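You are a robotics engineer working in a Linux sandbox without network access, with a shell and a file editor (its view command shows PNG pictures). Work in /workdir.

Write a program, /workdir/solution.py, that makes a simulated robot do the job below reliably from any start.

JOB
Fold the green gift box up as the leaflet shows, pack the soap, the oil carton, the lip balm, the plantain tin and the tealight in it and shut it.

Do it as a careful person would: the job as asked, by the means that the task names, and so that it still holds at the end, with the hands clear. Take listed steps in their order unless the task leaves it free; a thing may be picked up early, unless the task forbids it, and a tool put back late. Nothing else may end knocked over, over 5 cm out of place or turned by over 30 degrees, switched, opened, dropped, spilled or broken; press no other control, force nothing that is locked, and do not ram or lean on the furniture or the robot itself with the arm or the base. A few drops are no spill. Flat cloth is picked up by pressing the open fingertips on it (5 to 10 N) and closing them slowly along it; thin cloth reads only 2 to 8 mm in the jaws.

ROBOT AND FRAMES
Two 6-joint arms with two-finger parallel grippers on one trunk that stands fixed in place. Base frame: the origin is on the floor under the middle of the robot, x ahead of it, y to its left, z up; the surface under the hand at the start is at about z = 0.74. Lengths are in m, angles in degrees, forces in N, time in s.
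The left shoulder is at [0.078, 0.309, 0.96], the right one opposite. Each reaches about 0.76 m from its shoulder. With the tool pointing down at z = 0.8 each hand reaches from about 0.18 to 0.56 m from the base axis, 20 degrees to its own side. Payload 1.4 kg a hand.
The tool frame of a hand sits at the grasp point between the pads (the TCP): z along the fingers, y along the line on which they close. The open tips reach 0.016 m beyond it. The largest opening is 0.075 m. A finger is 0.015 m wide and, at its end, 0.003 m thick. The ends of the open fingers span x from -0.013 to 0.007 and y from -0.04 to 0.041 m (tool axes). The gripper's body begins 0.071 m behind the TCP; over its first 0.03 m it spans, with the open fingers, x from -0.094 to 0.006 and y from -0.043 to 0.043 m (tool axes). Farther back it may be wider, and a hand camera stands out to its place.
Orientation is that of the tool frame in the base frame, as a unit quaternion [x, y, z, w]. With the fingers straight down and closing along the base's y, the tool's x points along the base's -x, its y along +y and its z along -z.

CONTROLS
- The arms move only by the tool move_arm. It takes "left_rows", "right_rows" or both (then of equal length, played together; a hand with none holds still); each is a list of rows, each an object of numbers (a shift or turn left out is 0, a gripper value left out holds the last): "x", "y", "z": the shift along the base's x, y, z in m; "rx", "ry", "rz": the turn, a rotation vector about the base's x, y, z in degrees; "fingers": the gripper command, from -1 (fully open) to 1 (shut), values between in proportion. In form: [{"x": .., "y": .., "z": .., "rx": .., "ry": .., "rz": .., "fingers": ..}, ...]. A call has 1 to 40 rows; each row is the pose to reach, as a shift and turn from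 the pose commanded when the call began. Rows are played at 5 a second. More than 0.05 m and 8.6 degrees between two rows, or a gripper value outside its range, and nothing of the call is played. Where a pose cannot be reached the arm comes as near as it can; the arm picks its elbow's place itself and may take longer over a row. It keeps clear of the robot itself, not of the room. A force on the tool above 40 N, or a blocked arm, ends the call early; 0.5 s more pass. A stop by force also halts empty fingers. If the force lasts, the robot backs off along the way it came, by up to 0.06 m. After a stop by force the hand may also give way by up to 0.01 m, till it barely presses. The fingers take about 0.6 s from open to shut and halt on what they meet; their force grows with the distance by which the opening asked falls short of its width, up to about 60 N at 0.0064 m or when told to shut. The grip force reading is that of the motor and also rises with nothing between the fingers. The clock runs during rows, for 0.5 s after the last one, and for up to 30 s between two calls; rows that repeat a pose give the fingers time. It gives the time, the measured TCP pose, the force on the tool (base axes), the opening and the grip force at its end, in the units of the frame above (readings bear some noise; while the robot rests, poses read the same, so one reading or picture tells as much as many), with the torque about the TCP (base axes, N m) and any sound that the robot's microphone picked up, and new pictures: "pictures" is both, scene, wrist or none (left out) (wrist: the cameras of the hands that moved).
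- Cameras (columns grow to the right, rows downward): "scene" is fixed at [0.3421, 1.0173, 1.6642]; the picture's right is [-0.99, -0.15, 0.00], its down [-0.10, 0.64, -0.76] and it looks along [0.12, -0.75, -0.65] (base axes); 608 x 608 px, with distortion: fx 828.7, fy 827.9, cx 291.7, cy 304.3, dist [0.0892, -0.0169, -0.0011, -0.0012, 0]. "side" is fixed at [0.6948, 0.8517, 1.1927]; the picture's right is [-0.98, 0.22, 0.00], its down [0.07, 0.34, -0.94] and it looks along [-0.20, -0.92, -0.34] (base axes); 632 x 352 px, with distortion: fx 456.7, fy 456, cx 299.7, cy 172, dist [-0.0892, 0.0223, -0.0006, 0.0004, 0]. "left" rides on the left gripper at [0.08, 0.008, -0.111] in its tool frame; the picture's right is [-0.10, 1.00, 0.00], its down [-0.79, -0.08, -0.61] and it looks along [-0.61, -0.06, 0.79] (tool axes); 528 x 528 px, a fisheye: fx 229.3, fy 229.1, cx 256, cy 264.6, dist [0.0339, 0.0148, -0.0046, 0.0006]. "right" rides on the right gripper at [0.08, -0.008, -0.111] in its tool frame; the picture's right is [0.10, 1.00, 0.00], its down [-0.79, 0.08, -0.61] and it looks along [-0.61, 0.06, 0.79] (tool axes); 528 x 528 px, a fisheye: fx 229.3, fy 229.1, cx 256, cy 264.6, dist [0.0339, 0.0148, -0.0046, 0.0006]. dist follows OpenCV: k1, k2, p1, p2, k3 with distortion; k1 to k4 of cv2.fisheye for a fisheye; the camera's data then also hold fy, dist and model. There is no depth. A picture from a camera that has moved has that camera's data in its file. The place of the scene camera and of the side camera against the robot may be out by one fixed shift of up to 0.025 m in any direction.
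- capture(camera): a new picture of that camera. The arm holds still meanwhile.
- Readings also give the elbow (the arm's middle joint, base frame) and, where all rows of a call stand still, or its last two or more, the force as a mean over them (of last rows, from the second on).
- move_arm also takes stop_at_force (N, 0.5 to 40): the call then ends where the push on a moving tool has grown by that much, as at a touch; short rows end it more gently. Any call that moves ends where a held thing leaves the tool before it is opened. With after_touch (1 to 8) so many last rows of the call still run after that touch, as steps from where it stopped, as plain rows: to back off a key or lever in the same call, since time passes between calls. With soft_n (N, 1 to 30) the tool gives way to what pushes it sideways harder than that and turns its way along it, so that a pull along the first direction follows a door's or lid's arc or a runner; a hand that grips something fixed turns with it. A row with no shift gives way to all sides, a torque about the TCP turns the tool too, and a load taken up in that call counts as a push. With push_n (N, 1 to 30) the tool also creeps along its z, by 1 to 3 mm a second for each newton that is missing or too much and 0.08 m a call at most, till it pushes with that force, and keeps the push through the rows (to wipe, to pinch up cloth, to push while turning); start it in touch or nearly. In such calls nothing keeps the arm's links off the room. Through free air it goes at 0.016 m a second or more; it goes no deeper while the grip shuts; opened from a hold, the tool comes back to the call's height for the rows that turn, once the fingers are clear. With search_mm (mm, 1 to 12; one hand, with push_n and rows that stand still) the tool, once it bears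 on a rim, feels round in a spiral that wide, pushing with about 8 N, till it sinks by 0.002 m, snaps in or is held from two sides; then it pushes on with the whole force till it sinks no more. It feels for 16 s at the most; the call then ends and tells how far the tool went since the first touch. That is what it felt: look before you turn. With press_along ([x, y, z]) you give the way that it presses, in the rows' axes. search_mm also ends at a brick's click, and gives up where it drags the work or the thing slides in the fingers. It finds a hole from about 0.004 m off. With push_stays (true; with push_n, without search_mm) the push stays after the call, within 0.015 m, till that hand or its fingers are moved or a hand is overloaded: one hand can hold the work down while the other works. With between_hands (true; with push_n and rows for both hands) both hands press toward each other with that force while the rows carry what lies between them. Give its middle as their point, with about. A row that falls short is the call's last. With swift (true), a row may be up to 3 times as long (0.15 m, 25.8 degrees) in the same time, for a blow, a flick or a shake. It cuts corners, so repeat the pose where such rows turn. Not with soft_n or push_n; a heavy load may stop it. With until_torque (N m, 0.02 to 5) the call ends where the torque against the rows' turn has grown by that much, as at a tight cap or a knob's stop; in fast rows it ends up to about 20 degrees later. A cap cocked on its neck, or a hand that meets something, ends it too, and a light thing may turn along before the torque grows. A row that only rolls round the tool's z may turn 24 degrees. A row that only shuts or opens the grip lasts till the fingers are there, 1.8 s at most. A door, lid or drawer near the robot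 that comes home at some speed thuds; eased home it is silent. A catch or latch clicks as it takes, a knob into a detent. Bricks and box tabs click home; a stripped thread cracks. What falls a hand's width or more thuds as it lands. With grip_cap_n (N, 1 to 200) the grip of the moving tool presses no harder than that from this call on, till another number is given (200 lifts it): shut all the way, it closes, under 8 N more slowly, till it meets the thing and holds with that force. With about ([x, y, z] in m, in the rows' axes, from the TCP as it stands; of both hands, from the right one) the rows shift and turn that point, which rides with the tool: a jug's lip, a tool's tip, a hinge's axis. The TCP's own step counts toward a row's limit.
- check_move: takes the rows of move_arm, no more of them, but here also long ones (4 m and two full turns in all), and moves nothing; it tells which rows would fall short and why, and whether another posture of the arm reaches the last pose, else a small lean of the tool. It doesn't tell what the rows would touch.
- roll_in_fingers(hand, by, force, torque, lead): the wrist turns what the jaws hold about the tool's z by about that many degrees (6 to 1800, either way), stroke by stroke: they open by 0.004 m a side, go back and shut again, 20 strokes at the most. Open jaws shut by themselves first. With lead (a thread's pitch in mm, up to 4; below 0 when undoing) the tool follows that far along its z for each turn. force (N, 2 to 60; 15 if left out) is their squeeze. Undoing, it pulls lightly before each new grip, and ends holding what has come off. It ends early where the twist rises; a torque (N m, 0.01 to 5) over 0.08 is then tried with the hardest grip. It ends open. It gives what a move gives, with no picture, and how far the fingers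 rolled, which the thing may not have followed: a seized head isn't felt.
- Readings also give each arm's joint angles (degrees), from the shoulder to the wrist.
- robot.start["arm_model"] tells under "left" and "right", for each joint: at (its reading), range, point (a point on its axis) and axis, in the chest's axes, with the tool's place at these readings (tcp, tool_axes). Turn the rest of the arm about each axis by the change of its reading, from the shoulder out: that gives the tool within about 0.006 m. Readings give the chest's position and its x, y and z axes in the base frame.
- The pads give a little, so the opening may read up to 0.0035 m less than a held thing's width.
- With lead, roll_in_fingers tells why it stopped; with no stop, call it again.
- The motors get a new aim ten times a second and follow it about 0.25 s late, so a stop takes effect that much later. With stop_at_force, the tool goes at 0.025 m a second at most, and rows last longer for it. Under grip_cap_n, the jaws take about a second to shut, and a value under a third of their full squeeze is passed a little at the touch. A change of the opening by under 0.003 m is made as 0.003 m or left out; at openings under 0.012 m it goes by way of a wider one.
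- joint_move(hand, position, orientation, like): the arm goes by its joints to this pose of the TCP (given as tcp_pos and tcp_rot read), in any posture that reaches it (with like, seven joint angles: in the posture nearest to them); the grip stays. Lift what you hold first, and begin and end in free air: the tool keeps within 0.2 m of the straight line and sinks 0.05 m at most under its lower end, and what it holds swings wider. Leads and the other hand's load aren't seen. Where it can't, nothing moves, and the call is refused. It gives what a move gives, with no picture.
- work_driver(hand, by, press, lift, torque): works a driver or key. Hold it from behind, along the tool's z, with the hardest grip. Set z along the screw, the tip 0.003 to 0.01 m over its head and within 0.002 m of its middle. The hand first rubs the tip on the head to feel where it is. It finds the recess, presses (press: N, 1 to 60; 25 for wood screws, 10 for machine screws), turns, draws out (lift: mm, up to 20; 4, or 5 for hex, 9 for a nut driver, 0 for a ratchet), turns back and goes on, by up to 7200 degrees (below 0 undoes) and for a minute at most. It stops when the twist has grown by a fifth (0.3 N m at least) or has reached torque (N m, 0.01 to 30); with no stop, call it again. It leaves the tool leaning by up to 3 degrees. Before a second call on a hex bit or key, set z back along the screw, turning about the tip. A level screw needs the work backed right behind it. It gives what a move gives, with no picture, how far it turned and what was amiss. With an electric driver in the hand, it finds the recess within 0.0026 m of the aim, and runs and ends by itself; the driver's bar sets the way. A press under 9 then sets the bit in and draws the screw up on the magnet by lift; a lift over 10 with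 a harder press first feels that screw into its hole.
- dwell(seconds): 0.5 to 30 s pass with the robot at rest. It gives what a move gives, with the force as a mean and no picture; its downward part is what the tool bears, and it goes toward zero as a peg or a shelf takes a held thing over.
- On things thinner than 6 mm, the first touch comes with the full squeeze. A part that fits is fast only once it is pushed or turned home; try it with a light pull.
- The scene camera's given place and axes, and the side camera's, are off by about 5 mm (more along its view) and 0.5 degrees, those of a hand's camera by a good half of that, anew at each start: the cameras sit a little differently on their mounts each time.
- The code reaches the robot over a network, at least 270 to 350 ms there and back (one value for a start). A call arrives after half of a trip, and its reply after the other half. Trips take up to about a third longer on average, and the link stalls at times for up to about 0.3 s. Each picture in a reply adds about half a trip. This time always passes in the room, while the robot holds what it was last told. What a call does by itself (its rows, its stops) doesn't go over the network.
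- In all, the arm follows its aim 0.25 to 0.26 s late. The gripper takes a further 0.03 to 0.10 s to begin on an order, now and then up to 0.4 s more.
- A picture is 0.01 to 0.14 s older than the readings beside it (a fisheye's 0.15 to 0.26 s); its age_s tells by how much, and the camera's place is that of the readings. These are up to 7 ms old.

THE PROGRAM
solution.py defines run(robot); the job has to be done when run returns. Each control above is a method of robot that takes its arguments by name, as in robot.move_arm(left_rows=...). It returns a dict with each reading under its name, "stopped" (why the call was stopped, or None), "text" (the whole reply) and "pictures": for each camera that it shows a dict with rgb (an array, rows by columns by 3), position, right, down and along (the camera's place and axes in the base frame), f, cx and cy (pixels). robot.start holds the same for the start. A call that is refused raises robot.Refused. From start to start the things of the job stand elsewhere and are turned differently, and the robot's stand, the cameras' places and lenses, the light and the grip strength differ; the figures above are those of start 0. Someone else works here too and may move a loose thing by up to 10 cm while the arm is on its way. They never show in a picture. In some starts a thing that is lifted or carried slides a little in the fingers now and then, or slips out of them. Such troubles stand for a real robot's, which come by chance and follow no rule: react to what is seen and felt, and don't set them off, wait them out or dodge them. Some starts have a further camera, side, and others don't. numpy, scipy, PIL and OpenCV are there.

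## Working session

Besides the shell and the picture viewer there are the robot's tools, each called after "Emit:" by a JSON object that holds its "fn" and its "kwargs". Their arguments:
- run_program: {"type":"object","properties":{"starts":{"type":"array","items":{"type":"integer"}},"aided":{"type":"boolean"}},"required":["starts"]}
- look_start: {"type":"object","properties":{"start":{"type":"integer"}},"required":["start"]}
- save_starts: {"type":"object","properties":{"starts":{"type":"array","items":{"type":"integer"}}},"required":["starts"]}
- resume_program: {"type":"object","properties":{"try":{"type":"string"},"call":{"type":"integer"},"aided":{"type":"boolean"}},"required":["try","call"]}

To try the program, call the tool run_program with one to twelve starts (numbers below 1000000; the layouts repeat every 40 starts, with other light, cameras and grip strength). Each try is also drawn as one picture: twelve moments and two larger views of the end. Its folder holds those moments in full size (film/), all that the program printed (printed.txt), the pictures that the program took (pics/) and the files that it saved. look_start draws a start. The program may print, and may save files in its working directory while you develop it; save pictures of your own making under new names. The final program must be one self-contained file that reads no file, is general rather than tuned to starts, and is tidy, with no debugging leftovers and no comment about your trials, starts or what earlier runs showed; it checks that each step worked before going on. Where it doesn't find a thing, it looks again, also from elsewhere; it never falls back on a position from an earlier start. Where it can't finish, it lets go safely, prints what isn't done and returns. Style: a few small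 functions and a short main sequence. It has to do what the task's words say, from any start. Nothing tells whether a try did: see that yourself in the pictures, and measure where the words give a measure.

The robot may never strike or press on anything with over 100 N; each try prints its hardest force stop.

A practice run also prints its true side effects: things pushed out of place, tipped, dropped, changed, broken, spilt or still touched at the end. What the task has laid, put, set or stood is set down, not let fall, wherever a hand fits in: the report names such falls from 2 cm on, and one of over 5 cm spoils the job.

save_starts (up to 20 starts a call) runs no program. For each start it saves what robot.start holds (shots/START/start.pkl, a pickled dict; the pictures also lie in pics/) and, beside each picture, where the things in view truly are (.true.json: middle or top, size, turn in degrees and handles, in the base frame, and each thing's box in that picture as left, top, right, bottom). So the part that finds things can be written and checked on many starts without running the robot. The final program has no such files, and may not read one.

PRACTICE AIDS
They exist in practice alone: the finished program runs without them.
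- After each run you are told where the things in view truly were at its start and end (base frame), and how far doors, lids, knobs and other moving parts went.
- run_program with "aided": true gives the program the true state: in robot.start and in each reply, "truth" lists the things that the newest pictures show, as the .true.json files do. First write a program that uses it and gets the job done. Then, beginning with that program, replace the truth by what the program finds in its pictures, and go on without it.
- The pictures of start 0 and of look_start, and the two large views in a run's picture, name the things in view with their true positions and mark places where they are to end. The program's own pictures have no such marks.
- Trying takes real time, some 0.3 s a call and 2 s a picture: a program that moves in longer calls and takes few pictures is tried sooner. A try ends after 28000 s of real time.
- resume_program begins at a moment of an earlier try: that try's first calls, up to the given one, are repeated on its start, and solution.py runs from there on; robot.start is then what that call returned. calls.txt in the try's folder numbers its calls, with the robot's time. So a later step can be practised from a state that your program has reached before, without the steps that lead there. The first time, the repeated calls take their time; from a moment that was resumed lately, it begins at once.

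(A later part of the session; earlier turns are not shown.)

```bash
cd /workdir; cat src/3_arms.py
```

```text
# ---------------------------------------------------------------- moving

OPEN = 75.0
FRICTION = np.array([0.45, 1.3, 0.9, 0.65, 0.55, 0.7])  # how far each joint trails its aim
STIFFNESS = np.radians([80, 80, 80, 30, 10, 10]) * 1000  # N mm a degree

# A true pose of the tool, the opening to ask for, and the force and moment to put on the work.
Way = namedtuple("Way", "pose width load", defaults=[np.zeros(6)])


def push(lever, force):
    return np.r_[force, np.cross(lever, force)]


def lifted(way, height):
    return way._replace(pose=pose([0, 0, height]) @ way.pose)


def backed(way, distance):
    return way._replace(pose=way.pose @ pose([0, 0, -distance]))


class Arm:
    """One arm, moved so as to make up for its soft joints and its false readings."""

    def __init__(self, cell, hand):
        self.cell, self.hand, self.name = cell, hand, NAME[hand]
        self.sent = self.reading()
        self.way = Way(self.sent, OPEN)
        self.error, self.shift, self.lead, self.adrift = np.zeros(6), np.eye(4), np.zeros(6), False
        picture = Picture(cell.reply["pictures"][self.name])
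        self.mount = camera_mount(picture, np.linalg.inv(self.sent) @ picture.pose, self.width())

    def reading(self):
        position, turn = (self.cell.reply[f"{self.name}_tcp_{what}"] for what in ("pos", "rot"))
        return pose(1000 * np.array(position), Rotation.from_quat(turn).as_matrix())

    def width(self):
        return 1000 * self.cell.reply[self.name + "_width"]

    def joints(self):
        return joints_for(self.hand, self.reading())[0]

    def where(self):
        return self.shift @ tool_at(self.hand, self.joints() + self.error)

    def joints_at(self, T):
        """What the joints read when the tool is truly at T."""
        return joints_for(self.hand, np.linalg.inv(self.shift) @ T)[0] - self.error

    def miss(self, T):
        """What the fingertips lack to be where pose T has them."""
        return carry(T, TIP) - carry(self.where(), TIP)

    def move(self, *ways, step=30, turn=6, wait=0, cap=200):
        rows, before = [], self.joints_at(self.way.pose)
        for way in ways:
            last = self.way
            least = 1 + max(np.linalg.norm((way.load - last.load)[:3]) / 4, abs(way.width - last.width) / 30)
            poses = line(last.pose, way.pose, step, turn, least)
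            for k, T in enumerate(poses, 1):
                share, q = k / len(poses), self.joints_at(T)
                self.lead, before = np.clip(self.lead + 6 * (q - before), -FRICTION, FRICTION), q
                give = torques(self.hand, q, last.load + share * (way.load - last.load)) / STIFFNESS
                aim = np.clip(q + give + self.lead, LOWEST + 4, HIGHEST - 4)
                rows.append((tool_at(self.hand, aim), last.width + share * (way.width - last.width)))
            self.way = way
        self.play(rows + rows[-1:] * wait, cap)

    def settle(self, times=1, cap=200):
        """Corrects what is left between the pose and its aim."""
        for _ in range(times):
            if np.linalg.norm(self.miss(self.way.pose)) > 1.2:
                q = self.joints()
                short = self.joints_at(self.way.pose) - q
                ahead = joints_for(self.hand, self.sent)[0] - q
                further = short + np.sign(short) * np.maximum(0.9 * FRICTION, ahead * np.sign(short))
                ahead = np.where(abs(short) > 0.08, further, ahead)
                self.lead = np.clip(ahead - short, -FRICTION, FRICTION)
                aim = np.clip(q + ahead, LOWEST + 4, HIGHEST - 4)
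                self.play([(tool_at(self.hand, aim), self.way.width)] * 2, cap)

    def guide(self, *ways, extra=(0, 0, 0), cap=200, limit=np.inf):
        """Goes through the ways one by one, adding what the fingertips lag behind. Returns that extra."""
        for way in ways:
            self.move(way._replace(pose=pose(extra) @ way.pose), step=10, wait=1, cap=cap)
            if np.linalg.norm(self.miss(way.pose)) > limit:
                raise Blocked("the hand is held up")
            extra = extra + 0.5 * self.miss(way.pose)
            extra *= min(1, 20 / np.linalg.norm(extra))
        return extra

    def row(self, T, width):
        six = between(self.sent, T) / [1000, 1000, 1000, 1, 1, 1]
        fingers = np.clip(1 - 2 * width / OPEN, -1, 1)
        return dict(zip(("x", "y", "z", "rx", "ry", "rz", "fingers"), map(float, (*six, fingers))))

    def meets_body(self, way):
        """Whether the robot would keep off a way as too near itself."""
        path = np.linspace(self.joints(), self.joints_at(pose([-8, 0, 0]) @ way.pose), 12)[1:]
        rows = [self.row(tool_at(self.hand, q), OPEN) for q in path]
        return "body" in self.cell.call("check_move", **{self.name + "_rows": rows})["text"]

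    def play(self, aims, cap=200):
        """Sends aims as rows. After a stop because card slid out of the fingers they go on, each time further ahead."""
        again = 2
        while aims:
            starts = [self.sent] + [T for T, _ in aims]
            aims = [(T, width) for start, (end, width) in zip(starts, aims) for T in line(start, end, 48, 8.3)]
            rows = [self.row(*aim) for aim in aims[:40]]
            reply = self.cell.call("move_arm", **{self.name + "_rows": rows}, grip_cap_n=cap, pictures="none")
            self.sent, done = aims[len(rows) - 1][0], len(rows)
            short = [float(m) for m in re.findall(r"short by ([\d.]+) m", reply["text"])]
            self.adrift |= bool(short)
            if reply["stopped"] or max(short, default=0) > 0.025:
                row = re.search(r"row (\d+)", reply["stopped"] or "")
                self.after_stop()
                if "held thing" not in (reply["stopped"] or ""):
                    self.way, self.lead = Way(self.where(), self.width()), np.zeros(6)
                    raise Blocked(reply["stopped"] or "out of reach")
                done, again = max(0, min(int(row.group(1)) if row else done, done) - again), again - 1
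                aims[done:done + 1] = [(T, width) for end, width in aims[done:done + 1]
                                       for T in line(self.sent, end, 48, 8, 4)]
            aims = aims[done:]

    def after_stop(self):
        """A stop leaves both arms aiming where they stand, so one that was pressing presses anew."""
        other = self.cell.arms[-self.hand]
        pressing = other.sent
        for arm in (self, other):
            arm.sent, arm.adrift = arm.reading(), True
        if other.way.load.any():
            other.play([(T, other.way.width) for T in line(other.sent, pressing, 15, 4)])

    def realign(self):
        """In free air after a stop, tells the robot the aim outright."""
        if self.adrift:
            try:
                self.cell.call("joint_move", hand=self.name, position=(self.sent[:3, 3] / 1000).tolist(),
                               orientation=Rotation.from_matrix(self.sent[:3, :3]).as_quat().tolist())
                self.adrift = False
            except self.cell.robot.Refused:
                pass

    def travel(self, way, cap=200):
        """Goes up, over everything on the table, and down to a way."""
        def over(T):
            points = carry(T, hand_points(max(way.width, self.way.width)))
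            apart = np.linalg.norm(points[:, None, :2] - edges[:, :2], axis=2)
            clear = np.maximum((edges[:, 2] - np.maximum(apart - 70, 0)).max(1), TABLE + 50) + 25
            return pose([0, 0, max(0, *(clear - points[:, 2]))]) @ T

        edges = self.cell.edges()[::2]
        first, last = (joints_for(self.hand, over(T))[0] for T in (self.way.pose, way.pose))
        path = [over(tool_at(self.hand, q)) for q in np.linspace(first, last, int(abs(last - first).max() / 5) + 2)]
        self.move(Way(path[0], self.way.width), *[Way(T, way.width) for T in path[1:]], way, step=45, turn=8, cap=cap)

    def park(self):
        home = Way(pose([280, -450 * self.hand, 960], rz(-30 * self.hand) @ DOWN), OPEN)
        if np.linalg.norm(between(self.way.pose, home.pose)) > 1:
            self.travel(home)
        self.realign()

    def rise(self):
        """Takes the weight off and leaves upward."""
        free = Way(self.way.pose, self.way.width)
        self.move(*[lifted(free, z) for z in (0, 5, 12, 25, 60)])


# ---------------------------------------------------------------- the robot and what it knows

ANY_ANGLE = range(-2, 132, 2)
SURE = 80  # so many edge points have to bear out a fit
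JOINT_ERROR = [0.7, 0.8, 1.3, 2.3, 2.3, 2.5]


class Cell:
    """The robot with its beliefs: the box's place and angles, the scene camera's and the joints' errors."""

    def __init__(self, robot):
        self.robot, self.reply, self.heard = robot, robot.start, ""
        self.arms = {hand: Arm(self, hand) for hand in NAME}
        self.angles = dict.fromkeys(list(PANELS)[1:], 0.0)
        self.spot = np.array([420.0, 0, 0])
        self.errors = np.zeros(18)
        self.errors_cov = np.diag(np.r_[[12] * 3, [0.4] * 3, JOINT_ERROR, JOINT_ERROR] ** 2)
        self.things, self.table_edge, self.done = [], 0, []

    def call(self, control, **arguments):
        reply = getattr(self.robot, control)(**arguments)
        self.reply = {**self.reply, **reply}
        self.heard += " ".join(re.findall(r"heard.*", reply["text"]))
        return reply

    def capture(self, camera):
        return Picture(self.call("capture", camera=camera)["pictures"][camera])

    def box(self):
        return on_table(*self.spot)

    def edges(self, without=()):
        """Points on the panels' edges, in the base frame."""
        pick = ~np.isin(EDGE_PANEL, with_children(without))
        return place(self.box() @ panel_poses(self.angles), EDGE_PANEL[pick], EDGE[pick])

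    def park(self):
        for arm in sorted(self.arms.values(), key=lambda arm: arm.way.load.any()):
            if arm.way.load.any():
                arm.rise()
            arm.park()

    def back_off(self, *loose):
        """Lets go with both hands, clears the work and looks."""
        for arm in sorted(self.arms.values(), key=lambda arm: arm.way.load.any()):
            for _ in range(3 * (arm.way.pose[2, 3] < TABLE + 170)):
                with suppress(Blocked):
                    arm.move(arm.way._replace(width=min(OPEN, arm.width() + 15) * (not arm.way.load.any())))
                    arm.rise()
                    break
            arm.realign()
        self.park()
        self.look(None, *loose)

    def look(self, arm=None, *loose):
        """Finds the box anew with the scene camera and with an arm's own.

        Each of loose names panels that may have turned, with the angles to try for them.
        Returns the pictures, each with its camera's true pose.
        """
        if arm:
            arm.realign()
            self.call("dwell", seconds=0.5)
        pictures = [self.capture("scene")] + ([self.capture(arm.name)] if arm else [])
        joints = arm.joints() if arm else None
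        own = slice(12, 18) if arm and arm.hand == RIGHT else slice(6, 12)

        def cameras(x):
            found = [pictures[0].pose @ nudge(x[:6])]
            if arm:
                found.append(base_shift(arm.hand, x[own]) @ tool_at(arm.hand, joints + x[own] + x[18:24]) @ arm.mount)
            return found

        def views(x):
            return np.linalg.inv(cameras(x)) @ on_table(*x[24:27])

        def fit(start, angles, free, panels, reaches):
            lying = panel_poses(angles)[1:, 2, 2] > cos(2)
            cov = np.diag(np.r_[np.zeros(18), [0.6] * 6, 15, 15, 5, np.where(lying, 0.3, 2.5)] ** 2)
            cov[:18, :18] = self.errors_cov
            return fit_edges(pictures, lambda x: views(x)[:, None] @ panel_poses(dict(zip(angles, x[27:]))),
                             np.r_[self.errors, np.zeros(6), start[24:27], list(angles.values())], cov,
                             np.r_[start[:27], list(angles.values())], free, panels, reaches)

        def find(spots):
            angles = dict(self.angles)
            x = max((fit(np.r_[self.errors, np.zeros(6), spot], angles, np.r_[:6, 24:27], still, np.c_[[12, 12, 8, 5, 3, 2]])
                     for spot in spots), key=lambda result: result[2])[0]
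            x = fit(x, angles, np.r_[:6, own, 18:27], still, [(2, reach) for reach in (25, 18, 12, 7, 4, 3)])[0]
            for group in loose:
                choices = [dict(zip(group, values)) for values in product(*group.values())]
                angles.update(best_angles(pictures, views(x), angles, choices))
            x, cov, support = fit(x, angles, np.r_[:6, own, 18:len(x)], list(INDEX.values()), ((3, 5), (2, 3), (2, 2)))
            return sum(support), x, cov

        moving = with_children([name for group in loose for name in group])
        still = [k for k in INDEX.values() if k not in moving]
        greenest = best_place(pictures[0], pictures[0].pose @ nudge(self.errors[:6]), self.angles, still, self.spot)
        self.support, x, cov = find([self.spot, greenest])
        if self.support < SURE:
            self.support, x, cov = find(self.spot + np.mgrid[-90:91:30, -90:91:30, -12:13:12].reshape(3, -1).T)
        if self.support < SURE and arm:
            raise Blocked("the box is not to be seen")
        self.errors, self.errors_cov, self.spot = x[:18], cov[:18, :18], x[24:27]
        self.angles = dict(zip(self.angles, x[27:]))
        if arm:
            arm.error, arm.shift = x[own] + x[18:24], base_shift(arm.hand, x[own])
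        return list(zip(pictures, cameras(x)))
```

```bash
cd /workdir; cat src/7_main.py
```

```text
# ---------------------------------------------------------------- shutting

LID_ANGLES = {"back": range(0, 91, 6), "lid": range(0, 97, 6)}, {"flap": range(10, 95, 6)}


def lid_ways(cell, flip, sway):
    """Ways with the shut fingers near the lid's end, and with one near its hinge and one behind the back wall."""
    at = in_plane(cell.box(), (0, 0), -90, flip, sway)

    def point(back, lid, out, away):
        return carry(panel_poses({"back": back, "lid": lid})[INDEX["lid"]], [0, PANELS["lid"].hinge[1] - out, -away])[1:]

    def under_lid(back, lid, force=0, away=0, behind=0):
        v, z = point(back, lid, 94 + back / 8, away)
        return at(behind - v, z, -52, 0, INNER, (-force * sin(back), -force * cos(back)))

    def on_lid(back, lid, ahead=0, down=0, behind=0, away=0):
        v, z = point(back, lid, 52, away)
        lean = min(atan(z - 34, max(v + 68, 0)), 52) if back > 80 else 52
        width = min(np.hypot(z - 34, v + 68), 70) if back > 80 else np.clip(1.3 * (z - 32), 0, 66)
        return at(-v, z, -lean, width, INNER, (-ahead, down), (-behind, 0))

    return under_lid, on_lid


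def flap_ways(cell, flip, sway):
    """Ways with the shut fingertips on the front wall's ridge, and on the flap's outer face."""
    at = in_plane(cell.box(), (0, 0), 90, flip, sway)

    def on_ridge(height, force=0, out=0, lean=48):
        return at(61 + out, 54 + height, -lean, 0, 0, (-0.22 * force, force))

    def on_flap(lid, flap, force=0, away=0):
        poses = panel_poses({"back": 89, "lid": lid, "flap": flap})
        _, v, z = carry(poses[INDEX["flap"]], [0, -266, -2.5 - away])
        return at(v, z, -30, 0, 0, (-force, 0.15 * force))

    return on_ridge, on_flap


def shutting_styles(cell):
    """For each hand the best stance for shutting the lid, or None."""
    lid, flap = [], []
    for _, flip, sway in stances(range(-20, 21, 10)):
        (under_lid, on_lid), (on_ridge, _) = lid_ways(cell, flip, sway), flap_ways(cell, flip, sway)
        ways = [under_lid(0, 8, behind=55), under_lid(90, 36), on_lid(85, 15), on_lid(90, 45), on_lid(90, 90)]
        lid.append(Option(RIGHT, ways, abs(sway), (flip, sway)))
        flap.append(Option(LEFT, [on_ridge(0), on_ridge(70, out=45), on_ridge(0, lean=0)], abs(sway), (flip, sway)))
    found = {RIGHT: ranked(lid), LEFT: ranked(flap)}
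    return {hand: best[0][1].style for hand, best in found.items()} if all(found.values()) else None


def lid_stances(cell, station):
    """Both hands' stances for working the lid, once the box lies where there are any."""
    cell.park()
    if not shutting_styles(cell):
        slide(cell, station)
    styles = shutting_styles(cell)
    if not styles:
        raise Failed("the lid is out of reach")
    return styles


def hold_ridge(cell, station):
    """The left hand holds the box down by its front wall. Returns both hands' stances."""
    left, styles = cell.arms[LEFT], lid_stances(cell, station)
    approach(left, flap_ways(cell, *styles[LEFT])[0](40, out=25))
    on_ridge, _ = flap_ways(cell, *styles[LEFT])
    left.move(on_ridge(12), step=10)
    left.settle()
    left.move(*[on_ridge(height, force) for height, force in ((4, 0), (0, 0), (0, 4), (0, 17))])
    return styles


@until(lambda cell, station: fold_of(cell, "back") >= 54, 3, "the back wall is not up", LID_ANGLES)
def stand_back(cell, station):
    """Creases the back wall by pushing it upright by the lid and holding it there for a while."""
    styles, right = hold_ridge(cell, station), cell.arms[RIGHT]
    under_lid, _ = lid_ways(cell, *styles[RIGHT])
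    right.travel(under_lid(0, 8, behind=55))
    right.move(under_lid(0, 8), step=15)
    right.guide(*[under_lid(back, 8 + 0.3 * back, 2) for back in np.linspace(0, 90, 8)[1:]], limit=16)
    cell.angles.update(back=90, lid=35)
    cell.call("dwell", seconds=6)
    right.move(*[under_lid(back, 8 + 0.3 * back) for back in (75, 60, 45)], under_lid(35, 18, behind=40), step=20)
    cell.park()
    cell.look(None, {"back": range(8, 65, 4), "lid": range(0, 53, 4)})


def swing_lid(cell, on_lid):
    """Pushes the back wall upright by the lid."""
    right, start = cell.arms[RIGHT], np.array([cell.angles["back"], cell.angles["lid"]])
    end = np.array([90, max(start[1] + 6, 28)])
    right.travel(backed(on_lid(*start, away=25), 110))
    right.move(on_lid(*start, away=25), step=20)
    right.guide(*[on_lid(*start + k * (end - start), 4 * k) for k in np.linspace(0, 1, 5)], limit=16)
    cell.angles.update(back=90, lid=end[1])


def lower_lid(cell, on_lid, on_ridge):
    """Brings the lid down till the wings are in, takes the left hand off the ridge and looks at the flap."""
    left, right = cell.arms[LEFT], cell.arms[RIGHT]
    right.guide(on_lid(90, 38, 3, 1), on_lid(90, 46, 2, 3, 2), limit=16)
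    right.move(on_lid(90, 48, 0, 3, 1), step=8, wait=1)
    left.move(on_ridge(0), on_ridge(6, out=8), on_ridge(25, out=60), on_ridge(65, out=50, lean=30), step=15)
    right.guide(on_lid(90, 57, 0, 4, 1), on_lid(90, 64, 0, 5, 1))
    cell.angles["lid"] = 61
    cell.look(left, {"lid": range(37, 75, 3), "flap": range(30, 90, 5)})
    if cell.angles["lid"] < 48:
        raise Blocked("a wing is caught on a side")


def tuck_flap(cell, on_lid, on_flap):
    """The left hand bends the flap in behind the front wall while the right pushes against it."""
    left, right = cell.arms[LEFT], cell.arms[RIGHT]
    lid, flap, forward = cell.angles["lid"], cell.angles["flap"], cell.box()[:3, 1]
    stop, extra = right.miss(right.way.pose) @ forward, np.zeros(3)
    left.move(on_flap(lid, flap, away=12), step=12)
    left.settle()
    for low, bent, down in ((lid, flap, 4), (lid + 1, flap + 10, 3), (63, 82, 3), (64, 91, 3), (65, 99, 4), (66, 105, 4),
                            (67, 107, 5), (71, 107, 6), (75, 107, 7), (79, 106, 7)):
        low, bent = max(low, lid), max(bent, flap)
        force = min(0.14 * (bent - flap), 8)
        right.move(on_lid(90, max(low + 2, 64), 0, down, 1 + 0.7 * force))
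        way, given = on_flap(low, bent, force), right.miss(right.way.pose) @ forward - stop + 0.4 * force
        extra = left.guide(way._replace(pose=pose(-given * forward) @ way.pose), extra=extra)
    right.move(on_lid(90, 84, 0, 8, 5), step=8)
    left.move(on_flap(78, 108, 3), step=8)
    right.move(on_lid(90, 85, 0, 8, 2), step=8)
    left.move(on_flap(76, 100, away=6), on_flap(72, 100, away=25), step=10)


def see_lid(cell, on_ridge):
    cell.arms[LEFT].travel(on_ridge(70, out=55, lean=30))
    cell.look(cell.arms[LEFT], {"back": (50, 56, 62, 70, 80, 88), "lid": range(36, 97, 4)}, {"flap": range(10, 95, 6)})
    cell.park()


@until(lambda cell, station: fold_of(cell, "back") > 162, 4, "the lid's flap is not tucked in", LID_ANGLES)
def tuck_lid(cell, station):
    """Swings the lid over, tucks its flap in and holds it down for a while."""
    styles, right = hold_ridge(cell, station), cell.arms[RIGHT]
    (_, on_lid), (on_ridge, _) = lid_ways(cell, *styles[RIGHT]), flap_ways(cell, *styles[LEFT])
    swing_lid(cell, on_lid)
    lower_lid(cell, on_lid, on_ridge)
    on_ridge, on_flap = flap_ways(cell, *styles[LEFT])
    tuck_flap(cell, on_lid, on_flap)
    right.guide(*[on_lid(90, lid, 0, 8, 2) for lid in (88, 91, 92)])
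    cell.call("dwell", seconds=10)
    right.move(*[on_lid(90, 90, away=away)._replace(width=OPEN) for away in (0, 15, 90)], step=12)
    right.park()
    see_lid(cell, on_ridge)


@until(lambda cell, station: fold_of(cell, "back") > 176, 2, "the lid is not quite down", LID_ANGLES)
def press_lid(cell, station):
    """Presses the lid flush: one fingertip bears on the lid, the other comes to rest on the front wall."""
    left, style = cell.arms[LEFT], lid_stances(cell, station)[LEFT]
    approach(left, flap_ways(cell, *style)[0](70, out=25, lean=30))
    at = in_plane(cell.box(), (0, 0), 90, *style)
    left.move(at(63, 85, 0, 26, OUTER))
    left.settle()
    left.move(*[at(63, z, 0, 26, OUTER, (0, force), (0, force)) for z, force in ((70, 0), (60, 2), (54, 4), (52, 7))], step=8)
    cell.call("dwell", seconds=10)
    left.rise()
    see_lid(cell, flap_ways(cell, *style)[0])


# ---------------------------------------------------------------- the job

STATIONS = {"near side": (400, 10, 20, 90), "far side": (345, 10, 20, 30), "ears": (370, 0, 0, 28),
            "near wing": (420, 0, -15, 128), "final": (400, 0, 0, 108)}


def survey(cell):
    """Finds the blank and the things, and from them how far the table surely reaches."""
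    cell.park()
    for _ in range(2):
        cell.look()
    things = things_to_pack()
    search(cell, things)
    cell.things = things
    cell.table_edge = min(cell.edges()[:, 0].min() + 12, *(thing.spot[0] - 25 for thing in things))


def stations(cell, *names):
    """Where the box has to lie for some steps: within reach, and far enough from the table's edge."""
    return [np.array([max(x, cell.table_edge + least), y, yaw]) for x, y, yaw, least in map(STATIONS.get, names)]


def raise_sides(cell):
    for_near_side, for_far_side, _ = route = stations(cell, "near side", "far side", "ears")
    clear_way(cell, route)
    found = strokes(cell, "near side")
    if cell.spot[0] < 400 and (not found or found[0][0] < 8):
        crease(cell, "far side", 58, 150, for_far_side)
    crease(cell, "near side", 81, 150, for_near_side)
    if is_flat(cell, "far side"):
        slide(cell, for_far_side)
    crease(cell, "far side", 81, 150, for_far_side)


def turn_ears(cell):
    for_ears, _ = route = stations(cell, "ears", "final")
    clear_way(cell, route)
    for name in ("far front ear", "near front ear", "far back ear", "near back ear"):
        turn_ear(cell, name, for_ears)


def fold_front(cell):
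    for_ears, _ = route = stations(cell, "ears", "final")
    clear_way(cell, route)
    crease(cell, "top", 64, 140, for_ears)
    raise_wall(cell, "front", for_ears)
    lock_front(cell)


def fold_lid(cell):
    for_ears, for_near_wing, final = route = stations(cell, "ears", "near wing", "final")
    clear_way(cell, route)
    crease(cell, "far wing", 88, 160, for_ears)
    slide(cell, for_near_wing)
    crease(cell, "near wing", 88, 160, for_near_wing)
    crease(cell, "flap", 55, 122, final)
    raise_wall(cell, "back", final)
    stand_back(cell, final)


def pack_things(cell):
    recheck(cell)
    for thing in cell.things:
        pack(cell, thing)
    arm = cell.arms[LEFT]
    cell.park()
    arm.travel(grip_at([380, cell.spot[1], 0], 0)(120, OPEN))
    views = cell.look(arm)[1:]
    for thing in cell.things:
        if has_moved(thing, views, CARD):
            pack(cell, thing)


def shut_lid(cell):
    final, = stations(cell, "final")
    tuck_lid(cell, final)
    press_lid(cell, final)


STEPS = {"finding the blank and the things": survey, "raising the sides": raise_sides, "turning the ears in": turn_ears,
         "locking the front wall": fold_front, "folding the lid": fold_lid, "packing": pack_things, "shutting": shut_lid}


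@until(lambda cell, name: name in cell.done, 3, "the hands are held up time and again")
def carry_out(cell, name):
    STEPS[name](cell)
    cell.done.append(name)


def run(robot):
    cell = Cell(robot)
    try:
        for name in STEPS:
            carry_out(cell, name)
        print("The box is folded, packed and shut.")
    except (Failed, robot.Refused) as trouble:
        with suppress(Failed, robot.Refused):
            cell.back_off()
        print(f"Stopped because {trouble}. Not done: {', '.join(name for name in STEPS if name not in cell.done)}.")
```

```bash
cd /workdir; cat src/4_plan.py src/5_fold.py
```

```text
# ---------------------------------------------------------------- choosing postures

# The arm as balls: link, middle, radius.
BALLS = [(1, (0, 0, 130), 45), (2, (30, 0, 40), 50), (2, (110, 0, 60), 40), (2, (180, 0, 60), 40),
         (3, (0, 0, 0), 65), (3, (0, 0, -37), 65), (4, (0, 0, 0), 65), (5, (-44, 0, -110), 35),
         (5, (-70, 25, -70), 25), (5, (-70, -25, -70), 25), (5, (-15, 25, -70), 25), (5, (-15, -25, -70), 25),
         (5, (30, 0, -120), 15), (5, (80, 0, -115), 25)]
FINGER_BALLS = (-3, 8, 6), (-12, -18, 12), (-12, -45, 16), (-60, -45, 16)
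TRUNK = 145
INNER, OUTER = -1, 1

# A way to do a step: the hand, the poses it passes, a penalty, and the values that define it.
Option = namedtuple("Option", "hand ways cost style")


def hand_points(width):
    """The corners of the fingers' bases, of the gripper and its camera, and last the two fingertips."""
    return np.array([(x, g * (width / 2 + 26), -55) for g in (1, -1) for x in (6, -88)]
                    + [(x, y, -71) for x in (-94, 6) for y in (-43, 43)]
                    + [(100, 0, -100), (0, width / 2, 16), (0, -width / 2, 16)])


def gap(A, B):
    return (np.linalg.norm(A[:, None, :3] - B[:, :3], axis=2) - A[:, 3:] - B[:, 3]).min()


def room(hand, ways):
    """The least margin of the ways to the joints' ends, the table and the trunk, and the balls they sweep."""
    margin, swept = np.inf, []
    for way in ways:
        q, reserve = joints_for(hand, way.pose)
        if reserve < 0:
            return reserve, None
        frames = links(hand, q)
        fingers = [(5, (x, g * (way.width / 2 + r), z), r) for g in (1, -1) for x, z, r in FINGER_BALLS]
        balls = np.array([(*carry(frames[k], p), r) for k, p, r in BALLS + fingers])
        high = balls[4:][balls[4:, 2] > TABLE + 90]
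        margin = min(margin, 2 * reserve, (high[:, 0] - high[:, 3]).min(initial=np.inf) - TRUNK,
                     carry(way.pose, hand_points(way.width)[:-2])[:, 2].min() - TABLE - 5)
        swept.append(balls)
    return margin, np.vstack(swept)


def obstacles(cell, without=()):
    """The raised panels' edges and the things on the table, as balls."""
    edges = cell.edges([name for name in without if name in PANELS])[::2]
    balls = [(*p, -13) for p in edges[edges[:, 2] > TABLE + 8]]
    balls += [(*p, -4) for thing in cell.things if thing.name not in without for p in thing.rim()]
    return np.array(balls + [(0, 0, 0, 0)])


def ranked(options, in_the_way=None):
    """The options that can be done, best first, each with its score and the balls it sweeps."""
    found = []
    for option in options:
        margin, balls = room(option.hand, option.ways)
        if margin > 0 and in_the_way is not None:
            margin = min(margin, gap(balls, in_the_way))
        if margin > 0:
            found.append((min(margin, 28) - option.cost, option, balls))
    return sorted(found, key=lambda entry: -entry[0])


def pointing(point, R, force=0):
    """The way with the shut fingertips on a point, pressing down."""
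    return Way(pose(point - R @ TIP, R), 0, push(R @ TIP, [0, 0, -force]))


def holds(cell, hand, spots):
    """Options for pinning the blank down with the shut fingers."""
    for spot, tilt, turn, roll in product(spots, (0, 15, 30, 42), (-35, 0, 35), (-60, 0, 60)):
        point = carry(cell.box(), [*spot, CARD])
        x, y, _ = point - shoulder(hand)
        R = rz(atan(y, x) + turn) @ ry(-tilt) @ rz(roll) @ DOWN
        cost = 0.05 * abs(tilt - 15) + 0.02 * (abs(roll) + abs(turn)) + 0.2 * max(0, 300 - np.hypot(x, y))
        if point[0] > cell.table_edge + 20:
            yield Option(hand, [pointing(point, R)], cost, (spot, R))


def best_pair(cell, options, spots):
    """The best option for the work together with a hold for the other hand, and their score."""
    best, in_the_way, found = (-np.inf, None, None), obstacles(cell), {}
    for score, work, balls in ranked(options):
        if score <= best[0]:
            break
        if work.hand not in found:
            found[work.hand] = ranked(holds(cell, -work.hand, spots), in_the_way)
        for hold_score, hold, hold_balls in found[work.hand]:
            if min(score - hold.cost, hold_score - work.cost) > best[0]:
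                apart = gap(balls, hold_balls) - 22
                total = min(score - hold.cost, hold_score - work.cost, apart - work.cost - hold.cost)
                if apart > 0 and total > best[0]:
                    best = total, work, hold
    return best


def in_plane(box, spot, out, flip, sway):
    """Ways of a hand that closes in the upright plane through a spot, with x along the heading out.

    Each puts one fingertip at (x, z) with the tool leaning inward; inner and outer are the
    forces (outward, downward) that the two fingertips put on the work.
    """
    plane = box @ pose([*spot, 0], rz(out))

    def at(x, z, lean, width, tip=INNER, inner=(0, 0), outer=(0, 0), ask=None):
        R = plane[:3, :3] @ ry(-lean) @ rx(sway) @ rz(90 * flip) @ DOWN
        levers = {g: R @ (TIP - [0, flip * g * width / 2, 0]) for g in (INNER, 0, OUTER)}
        load = sum(push(levers[g], plane[:3, :3] @ [f[0], 0, -f[1]]) for g, f in ((INNER, inner), (OUTER, outer)))
        return Way(pose(carry(plane, [x, 0, z]) - levers[tip], R), width if ask is None else ask, load)

    return at


def on_panel(box, name, point, along, flip):
    """Ways with the fingertips on both faces of a panel at a point, pointing along a heading in it."""
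    def at(angles, width, back=0):
        R = rz(along) @ np.array([[0, 0, 1], [-flip, 0, 0], [0, -flip, 0]])
        grasp = pose([*point, CARD / 2] - R @ (TIP + [0, 0, back]), R)
        return Way(box @ panel_poses(angles)[INDEX[name]] @ grasp, width)

    return at


def stances(sways=range(-40, 41, 10)):
    return [(hand, flip, sway) for hand, flip, sway in product(NAME, (1, -1), sways) if sway * flip > -25]


# ---------------------------------------------------------------- folding

# How far a panel reaches from its crease, how far from the crease's middle it may be worked, the tool's leans.
SIZES = {"side": (47.6, 40, (45, 36)), "wing": (40, 8, (45, 36)), "flap": (37.4, 60, (45, 36)),
         "top": (54, 20, (55, 46))}
# The panel that is pinched to lead a wall up, the crease before it, where, what that opens to, the forces
# across and along the wall, how far to swing, and how far the wall has to stay up.
Lead = namedtuple("Lead", "end joint v opened forces swings stays")
LEADS = {"front": Lead("inner", "top", 148, 36, (5, 0), (70, 62), 27),
         "back": Lead("flap", "flap", -258, 52, (2, 4), (58, 52), 13)}
FLOOR_SPOTS = {"front": [(-50, -30), (0, -30), (50, -30)], "back": [(-40, 0), (0, 0), (40, 0), (0, 15)]}


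def approach(arm, way):
    """Goes to a way above the work and looks from there whether the box is still where it was."""
    planned = arm.cell.spot
    arm.travel(way)
    arm.cell.look(arm)
    if (abs(arm.cell.spot - planned) > [25, 25, 8]).any():
        raise Blocked("the box has moved")


def until(done, tries, complaint=None, loose=()):
    """Makes a step repeat till it is done. After a mishap the hands back off and the loose panels are looked at."""
    def repeated(step):
        def run_step(cell, *what):
            for _ in range(tries):
                if done(cell, *what):
                    return
                try:
                    step(cell, *what)
                except Blocked:
                    cell.back_off(*loose)
            if complaint and not done(cell, *what):
                raise Failed(complaint.format(*what))
        return run_step
    return repeated


def pin(cell, hold, force):
    """Sets the shut fingers on the blank and presses it down."""
    arm, (spot, R) = cell.arms[hold.hand], hold.style
    approach(arm, pointing(carry(cell.box(), [*spot, 80]), R))
    arm.move(*[pointing(carry(cell.box(), [*spot, CARD + z]), R, press) for z, press in
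               ((30, 0), (20, 0), (12, 0), (7, 0), (3, 0), (0, 0), (0, 2), (0, 5), (0, 9), (0, force))])


def fold_of(cell, name):
    """A panel's angle; two creases that bend as one are taken together."""
    return cell.angles[name] + cell.angles.get({"top": "inner", "back": "lid"}.get(name), 0)


def is_flat(cell, name):
    return fold_of(cell, name) < 9


def strokes(cell, name):
    """The stances for the next stroke at a panel, best first."""
    panel, (length, span, leans), options = PANELS[name], SIZES[name.split()[-1]], []
    sway_cost = 0.5 if is_flat(cell, name) and "far" in name else 0.2
    for (hand, flip, sway), aside, lean in product(stances(), np.linspace(-span, span, 5 if span > 30 else 3), leans):
        spot = panel.hinge + rz(panel.out)[:2, 1] * aside
        at = in_plane(cell.box(), spot, panel.out, flip, sway)
        if is_flat(cell, name):
            ways = [at(-16, CARD, min(lean, 45), OPEN), *[at(length + 6, z, -9, length + 16, OUTER) for z in (0, 20)]]
        else:
            ways = [at(-0.7 * length, CARD, a, width) for a, width in ((lean, OPEN), (lean, 15), (0, OPEN))]
        overhang = max(0, cell.table_edge + 20 * abs(sin(panel.out)) - carry(at(-25, 0, 0, 0).pose, TIP)[0])
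        cost = sway_cost * abs(sway) + 0.06 * abs(aside) + 0.9 * (leans[0] - lean) + overhang
        options.append(Option(hand, ways + [at(-25, 65, 0, OPEN)], cost, ((tuple(spot), panel.out, flip, sway), lean)))
    return ranked(options, obstacles(cell, [name]))


def prise(arm, at, length, lean):
    """Starts a flat panel: one fingertip pins the blank, the other nips the panel's edge and tips it up."""
    width, edge = length + 16, length - 3
    level, anchor = -atan(CARD, width), edge - width
    arm.move(*[at(length + 6, z, -9, width, OUTER) for z in (20, 8)], step=12)
    arm.settle()
    arm.move(*[at(length + 6, z, -9, width, OUTER, outer=(0, press)) for z, press in ((4, 0), (0, 0), (0, 3))],
             *[at(x, 0, -9, width, OUTER, outer=(-2, 3)) for x in (length + 3, length, edge)],
             *[at(edge, 0, a, width, OUTER, outer=(0, 3)) for a in (-6, level)],
             at(edge, 0, level, width, OUTER, (0, 9.5), (0, 13)))
    arm.way = arm.way._replace(width=0)
    arm.move(at(anchor, CARD, level, width, INNER, (0, 9.5), (0, 13), ask=0), wait=1, cap=8)
    arm.move(at(anchor, CARD, level, width, inner=(0, 17), ask=0),
             *[at(anchor, CARD, a, width - 2, inner=(0, 17), ask=0) for a in np.linspace(level, lean, 8)[1:]],
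             turn=8, wait=1, cap=8)
    arm.way = arm.way._replace(width=arm.width())
    return anchor, lean


def set_anchor(arm, at, anchor, width, height):
    arm.move(*[at(anchor + out, z, 0, width) for out, z in ((9, height + 20), (9, height + 10), (9, 13), (0, 11))], step=12)
    arm.settle()
    arm.move(at(anchor, 7, 0, width), *[at(anchor, CARD, 0, width, inner=(0, press)) for press in (0, 2, 19)])


def squash(arm, at, length, angle, lean, most):
    """Bends a started panel to most: one fingertip pins the blank, the other finger rolls the panel over."""
    height, inset = length * sin(angle), min(69 - length * cos(angle), 1.15 * length)
    hold, anchor, path = 12 if most > 145 and angle > 30 else 0.5, -inset, []
    set_anchor(arm, at, anchor, min(OPEN, inset + length * cos(angle) + 12), height)
    inward = (at(0, 0, 0, 0).pose - at(1, 0, 0, 0).pose)[:3, 3]
    inset -= np.clip(arm.miss(arm.way.pose) @ inward, 0, 10)
    for a in np.linspace(0, lean, 8):
        ahead = min(np.degrees(np.arcsin(min((height + inset * sin(a)) / length, 1))), most - a)
        path.append((a, inset * cos(a) + length * cos(ahead) - 3))
        if a + ahead >= most:
            break
    else:
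        while -length * cos(most) > inset + (length * sin(most) - CARD / 2) * sin(a) / cos(a) - 1:
            most -= 1
        path += [(a, width) for width in np.linspace(path[-1][1], (inset * sin(most) + CARD / 2) / sin(most - a), 7)[1:]]
    arm.move(*[at(anchor, CARD, a, width, inner=(0, 19)) for a, width in path], turn=8, wait=2, cap=10)
    arm.cell.call("dwell", seconds=hold)
    return anchor, a


def stroke(arm, name, at, lean, most):
    """Bends a panel further, lets go and looks how it stays."""
    cell, length = arm.cell, SIZES[name.split()[-1]][0]
    try:
        if is_flat(cell, name):
            anchor, lean = prise(arm, at, length, min(lean, 45))
        else:
            anchor, lean = squash(arm, at, length, fold_of(cell, name), lean, most)
        arm.move(at(anchor, CARD, lean, OPEN, inner=(0, 12)), at(anchor, CARD, lean - 8, OPEN, inner=(0, 4)),
                 at(anchor, 8, 0.45 * lean, OPEN), at(anchor, 20, 0.2 * lean, OPEN), turn=8)
    except Blocked:
        arm.move(arm.way._replace(width=OPEN))
    arm.move(at(-25, length + 20, 0, OPEN), turn=8)
    cell.look(arm, {name: ANY_ANGLE}, *[{ear: range(-30, 7, 3)} for ear in PANELS if PANELS[ear].parent == name and "ear" in ear.split()])


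def crease(cell, name, rest, most, station):
    """Creases a panel with one hand until it stays at rest, or nearly so stroke after stroke.

    A stance that has been used thrice gives way to the next best.
    """
    used, before = [], []

    def is_creased(cell):
        return fold_of(cell, name) >= rest - min(4, sum(angle > rest - 6 for angle in before))

    @until(is_creased, 45, f"the {name} is not creased")
    def next_stroke(cell):
        found = strokes(cell, name)
        if handles(cell) and (not found or found[0][0] < 18):
            slide(cell, station)
            found = strokes(cell, name)
        if not found:
            raise Failed(f"the {name} is out of reach")
        keys = [(is_flat(cell, name), option.hand, *option.style) for _, option, _ in found]
        key = keys[np.argmax([score - 5 * (used.count(key) // 3) for (score, _, _), key in zip(found, keys)])]
        arm, stance, lean = cell.arms[key[1]], *key[2:]
        above = in_plane(cell.box(), *stance)(-25, 70, 0, OPEN)
        if (abs(between(arm.way.pose, above.pose)) > [40, 40, 40, 5, 5, 8]).any():
            cell.arms[-arm.hand].park()
            approach(arm, above)
        further = 4 * sum(angle > 35 for angle in before)
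        used.append(key)
        before.append(fold_of(cell, name))
        stroke(arm, name, in_plane(cell.box(), *stance), lean, min(165, most + further))

    next_stroke(cell)


def handles(cell):
    return [side for side in ("near side", "far side") if cell.angles[side] > 55]


def slide_way(cell, spot, style, height, width):
    side, flip, sway = style
    at = in_plane(on_table(*spot), PANELS[side].hinge, PANELS[side].out, flip, sway)
    return at(15 * cos(cell.angles[side]), height, 0, width, 0)


@until(lambda cell, goal: (abs(cell.spot - goal) < [10, 15, 4]).all(), 3)
def slide(cell, goal):
    """Takes the box by a raised side and slides it to a goal."""
    found = ranked(Option(hand, [slide_way(cell, spot, style, z, 30) for z in (25, 80) for spot in (cell.spot, goal)],
                          0.3 * abs(sway), style)
                   for side in handles(cell)
                   for hand, flip, sway in stances(range(-20, 21, 10)) for style in [(side, flip, sway)])
    if not found:
        raise Failed("the box is out of reach")
    arm, style = cell.arms[found[0][1].hand], found[0][1].style
    cell.arms[-arm.hand].park()
    approach(arm, slide_way(cell, cell.spot, style, 75, 40))
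    arm.move(*[slide_way(cell, cell.spot, style, 22, width) for width in (40, 12, 0)], step=12, wait=1, cap=45)
    arm.move(slide_way(cell, goal, style, 24, 0), step=8, turn=3, wait=1, cap=45)
    arm.settle(cap=45)
    arm.move(*[slide_way(cell, goal, style, z, width) for z, width in ((23, 15), (23, 30), (75, 40))], step=12)
    cell.spot = np.array(goal, float)
    cell.look(arm)


def work_with_hold(cell, options, spots, force, what):
    """Pins the blank at one of some spots for the best option that allows it. Returns the working arm and its style."""
    cell.park()
    _, work, hold = best_pair(cell, options, spots)
    if not work:
        raise Failed(f"the {what} is out of reach")
    pin(cell, hold, force)
    return cell.arms[work.hand], work.style


def swing_options(ways, styles):
    return [Option(hand, [*down[:2], *swing[::-3], up[-1]], cost, style)
            for cost, style in styles for down, swing, up in [ways(*style)] for hand in NAME]


def swing_panel(cell, ways, styles, spots, force, what):
    """Pinches a panel and swings it while the other hand pins the blank. Returns the arm and whether it held on."""
    arm, style = work_with_hold(cell, swing_options(ways, styles), spots, force, what)
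    approach(arm, ways(*style)[0][0])
    down, swing, up = ways(*style)
    arm.move(*down[1:], step=12, wait=1, cap=15)
    arm.move(*swing, step=15, turn=8, wait=8, cap=15)
    held = arm.width() > 1.2
    arm.move(*up, step=12, turn=8, cap=15)
    return arm, held


def ear_ways(cell, name, flip, skew, start):
    """The ways to pinch an ear from above, to swing it well past square, and to let it go."""
    side = PANELS[name].parent
    u, v = np.sign(PANELS[name].hinge) * (abs(np.array(PANELS[name].hinge)) + [28, 36])
    grasp = on_panel(cell.box(), name, (u, v), PANELS[side].out + 180 + skew, flip)

    def at(angle, width=0, back=0):
        return grasp({name: angle, side: 84}, width, back)

    offset = (grasp(cell.angles, 0).pose - at(start).pose)[:3, 3]
    down = [Way(pose(share * offset) @ at(start, 0, back).pose, width)
            for share, width, back in ((1, 55, 45), (1, 55, 0), (0.6, 25, 0), (0, 12, 0), (0, 0, 0))]
    return down, [at(a) for a in np.linspace(start, 150, 12)[1:]], [at(120), at(100, 4), at(90, 20), at(90, 20, 45)]


@until(lambda cell, name, station: cell.angles[name] >= 68, 4, "the {} is not turned in")
def turn_ear(cell, name, station):
    slide(cell, station)
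    styles = [(0.2 * abs(skew) + 0.3 * turned, (flip, skew, cell.angles[name] + turned))
              for flip, skew, turned in product((1, -1), range(-20, 21, 10), (0, 10, 20, 30))]
    spots = list(product((-50, 0, 50), (-140, -180) if "front" in name else (105, 140)))
    arm, held = swing_panel(cell, partial(ear_ways, cell, name), styles, spots, 14, name)
    cell.look(arm, {name: range(74, 91, 2) if held else ANY_ANGLE})
    cell.park()


def lead_ways(cell, wall, flip, sway, most):
    """The ways to pinch the raised end of the front or the back, to lead its wall up by it, and to let it go."""
    end, joint, v, opened, forces, *_ = LEADS[wall]
    grasp = on_panel(cell.box(), end, (0, v), PANELS[end].out + 180 + sway, flip)
    start, bent = cell.angles[wall], fold_of(cell, joint)

    def at(angle, bent, share=0, width=0, away=0):
        way = grasp({wall: angle, joint: bent, "lid": cell.angles["lid"] + (angle - start) / 8}, width, away)
        force = cell.box()[:3, :3] @ rx(np.sign(v) * angle) @ [0, np.sign(v) * forces[1], forces[0]]
        return way._replace(load=push(way.pose[:3, :3] @ [0, 0, 40], share * force))

    rest, stays = 0.6 * (most - 14), (bent + opened) / 2 + 5
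    return ([at(start, bent, 0, width, away) for width, away in ((40, 45), (40, 0), (12, 0), (0, 0))],
            [at(start + k * (most - start), bent + k * (opened - bent), 0.3 + 0.7 * k) for k in np.linspace(0, 1, 9)[1:]],
            [at(most - 15, opened + 10, 0.5), at(rest, stays), at(rest, stays, 0, 30), at(rest, stays, 0, 30, 45)])


@until(lambda cell, wall, station: fold_of(cell, wall) >= LEADS[wall].stays, 3, "the {} wall is not up")
def raise_wall(cell, wall, station):
    slide(cell, station)
    styles = [(0.3 * abs(sway) + 0.4 * (70 - most), (flip, sway, most))
              for flip, sway, most in product((1, -1), range(-20, 21, 10), LEADS[wall].swings)]
    arm, _ = swing_panel(cell, partial(lead_ways, cell, wall), styles, FLOOR_SPOTS[wall], 18, f"{wall} wall")
    if wall == "front":
        cell.look(arm, {"front": range(0, 61, 5), "top": range(35, 81, 5)})
    else:
        cell.look(arm, {"back": range(0, 41, 3), "lid": range(0, 25, 4)}, {"flap": range(30, 90, 3)})
    cell.park()


def roll_ways(cell, u, flip, sway):
    """Ways that push the front wall up from outside, and ways that roll the inner wall over it."""
    at = in_plane(cell.box(), (u, 0), 90, flip, sway)

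    def raising(angle, force=0, out=0, width=74):
        v = 66.5 + 36 * cos(angle) + CARD / 2 * sin(angle) + out
        z = CARD / 2 * (1 - cos(angle)) + 36 * sin(angle)
        return at(v, z, -54, width, OUTER, outer=(-force * sin(angle), -0.5 * force * cos(angle)))

    def rolling(angle, inward=0, down=0, squeeze=0):
        top, height = np.interp(angle, [0, 105, 180], [0, 98, 98]), np.interp(angle, [100, 135, 165], [36, 24, 14])
        v = 66.5 - 6.9 * sin(top) - 37 * sin(angle) + CARD / 2 * cos(angle) - 67.9
        z = 50.4 + 6.9 * cos(top) + 37 * cos(angle) + CARD / 2 * sin(angle) - height
        return at(67.9, height, -atan(z, -v), np.hypot(v, z) - squeeze, OUTER, outer=(-inward, down))

    return at, raising, rolling


def roll_options(cell):
    return [Option(hand, [raising(35, out=20), raising(90), rolling(95), rolling(150)],
                   0.4 * abs(sway) + 0.1 * abs(u), (u, flip, sway))
            for (hand, flip, sway), u in product(stances(range(-20, 21, 10)), (-20, 0, 20))
            for _, raising, rolling in [roll_ways(cell, u, flip, sway)]]


@until(lambda cell: cell.angles["inner"] > 70, 4, "the front wall is not locked")
def lock_front(cell):
    """Rolls the front wall over the ears and squeezes it till its tabs click into the floor."""
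    arm, style = work_with_hold(cell, roll_options(cell), FLOOR_SPOTS["front"], 18, "front wall")
    start, cell.heard = cell.angles["front"], ""
    approach(arm, backed(roll_ways(cell, *style)[1](start, out=16), 55))
    at, raising, rolling = roll_ways(cell, *style)
    arm.move(raising(start, out=16), step=10)
    arm.settle()
    with suppress(Blocked):
        arm.guide(*[raising(angle, force) for angle, force in ((45, 1), (56, 3), (66, 4), (75, 5), (83, 6)) if angle > start],
                  raising(88, 6), raising(90, 6, width=55), rolling(62, 6), rolling(78, 6, 1), rolling(92, 5, 3),
                  rolling(104, 3, 5), rolling(116, 2, 6, 1), rolling(128, 3, 6, 1), rolling(140, 4, 6, 1),
                  rolling(150, 4, 5, 1), rolling(160, 3, 4, 1), cap=30)
        arm.move(at(68, 14, 0, 20, OUTER, outer=(0, 3), ask=0), wait=4, cap=45)
        arm.move(*[at(68, 14, -a, width, OUTER, outer=(0, 3), ask=0) for a, width in ((5, 20), (10, 19), (5, 12), (0, 10))],
                 turn=3, wait=3, cap=45)
    arm.move(at(78, 14, 0, 30, OUTER), wait=2)
    arm.move(at(78, 30, 0, 60, OUTER), at(78, 85, -20, 74, OUTER), step=15)
    if "click" in cell.heard:
        cell.angles.update(front=90, top=85, inner=95)
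        cell.look(arm)
    else:
        cell.look(arm, {"front": range(35, 95, 6), "top": (65, 85), "inner": range(0, 70, 11)})
    cell.park()
```

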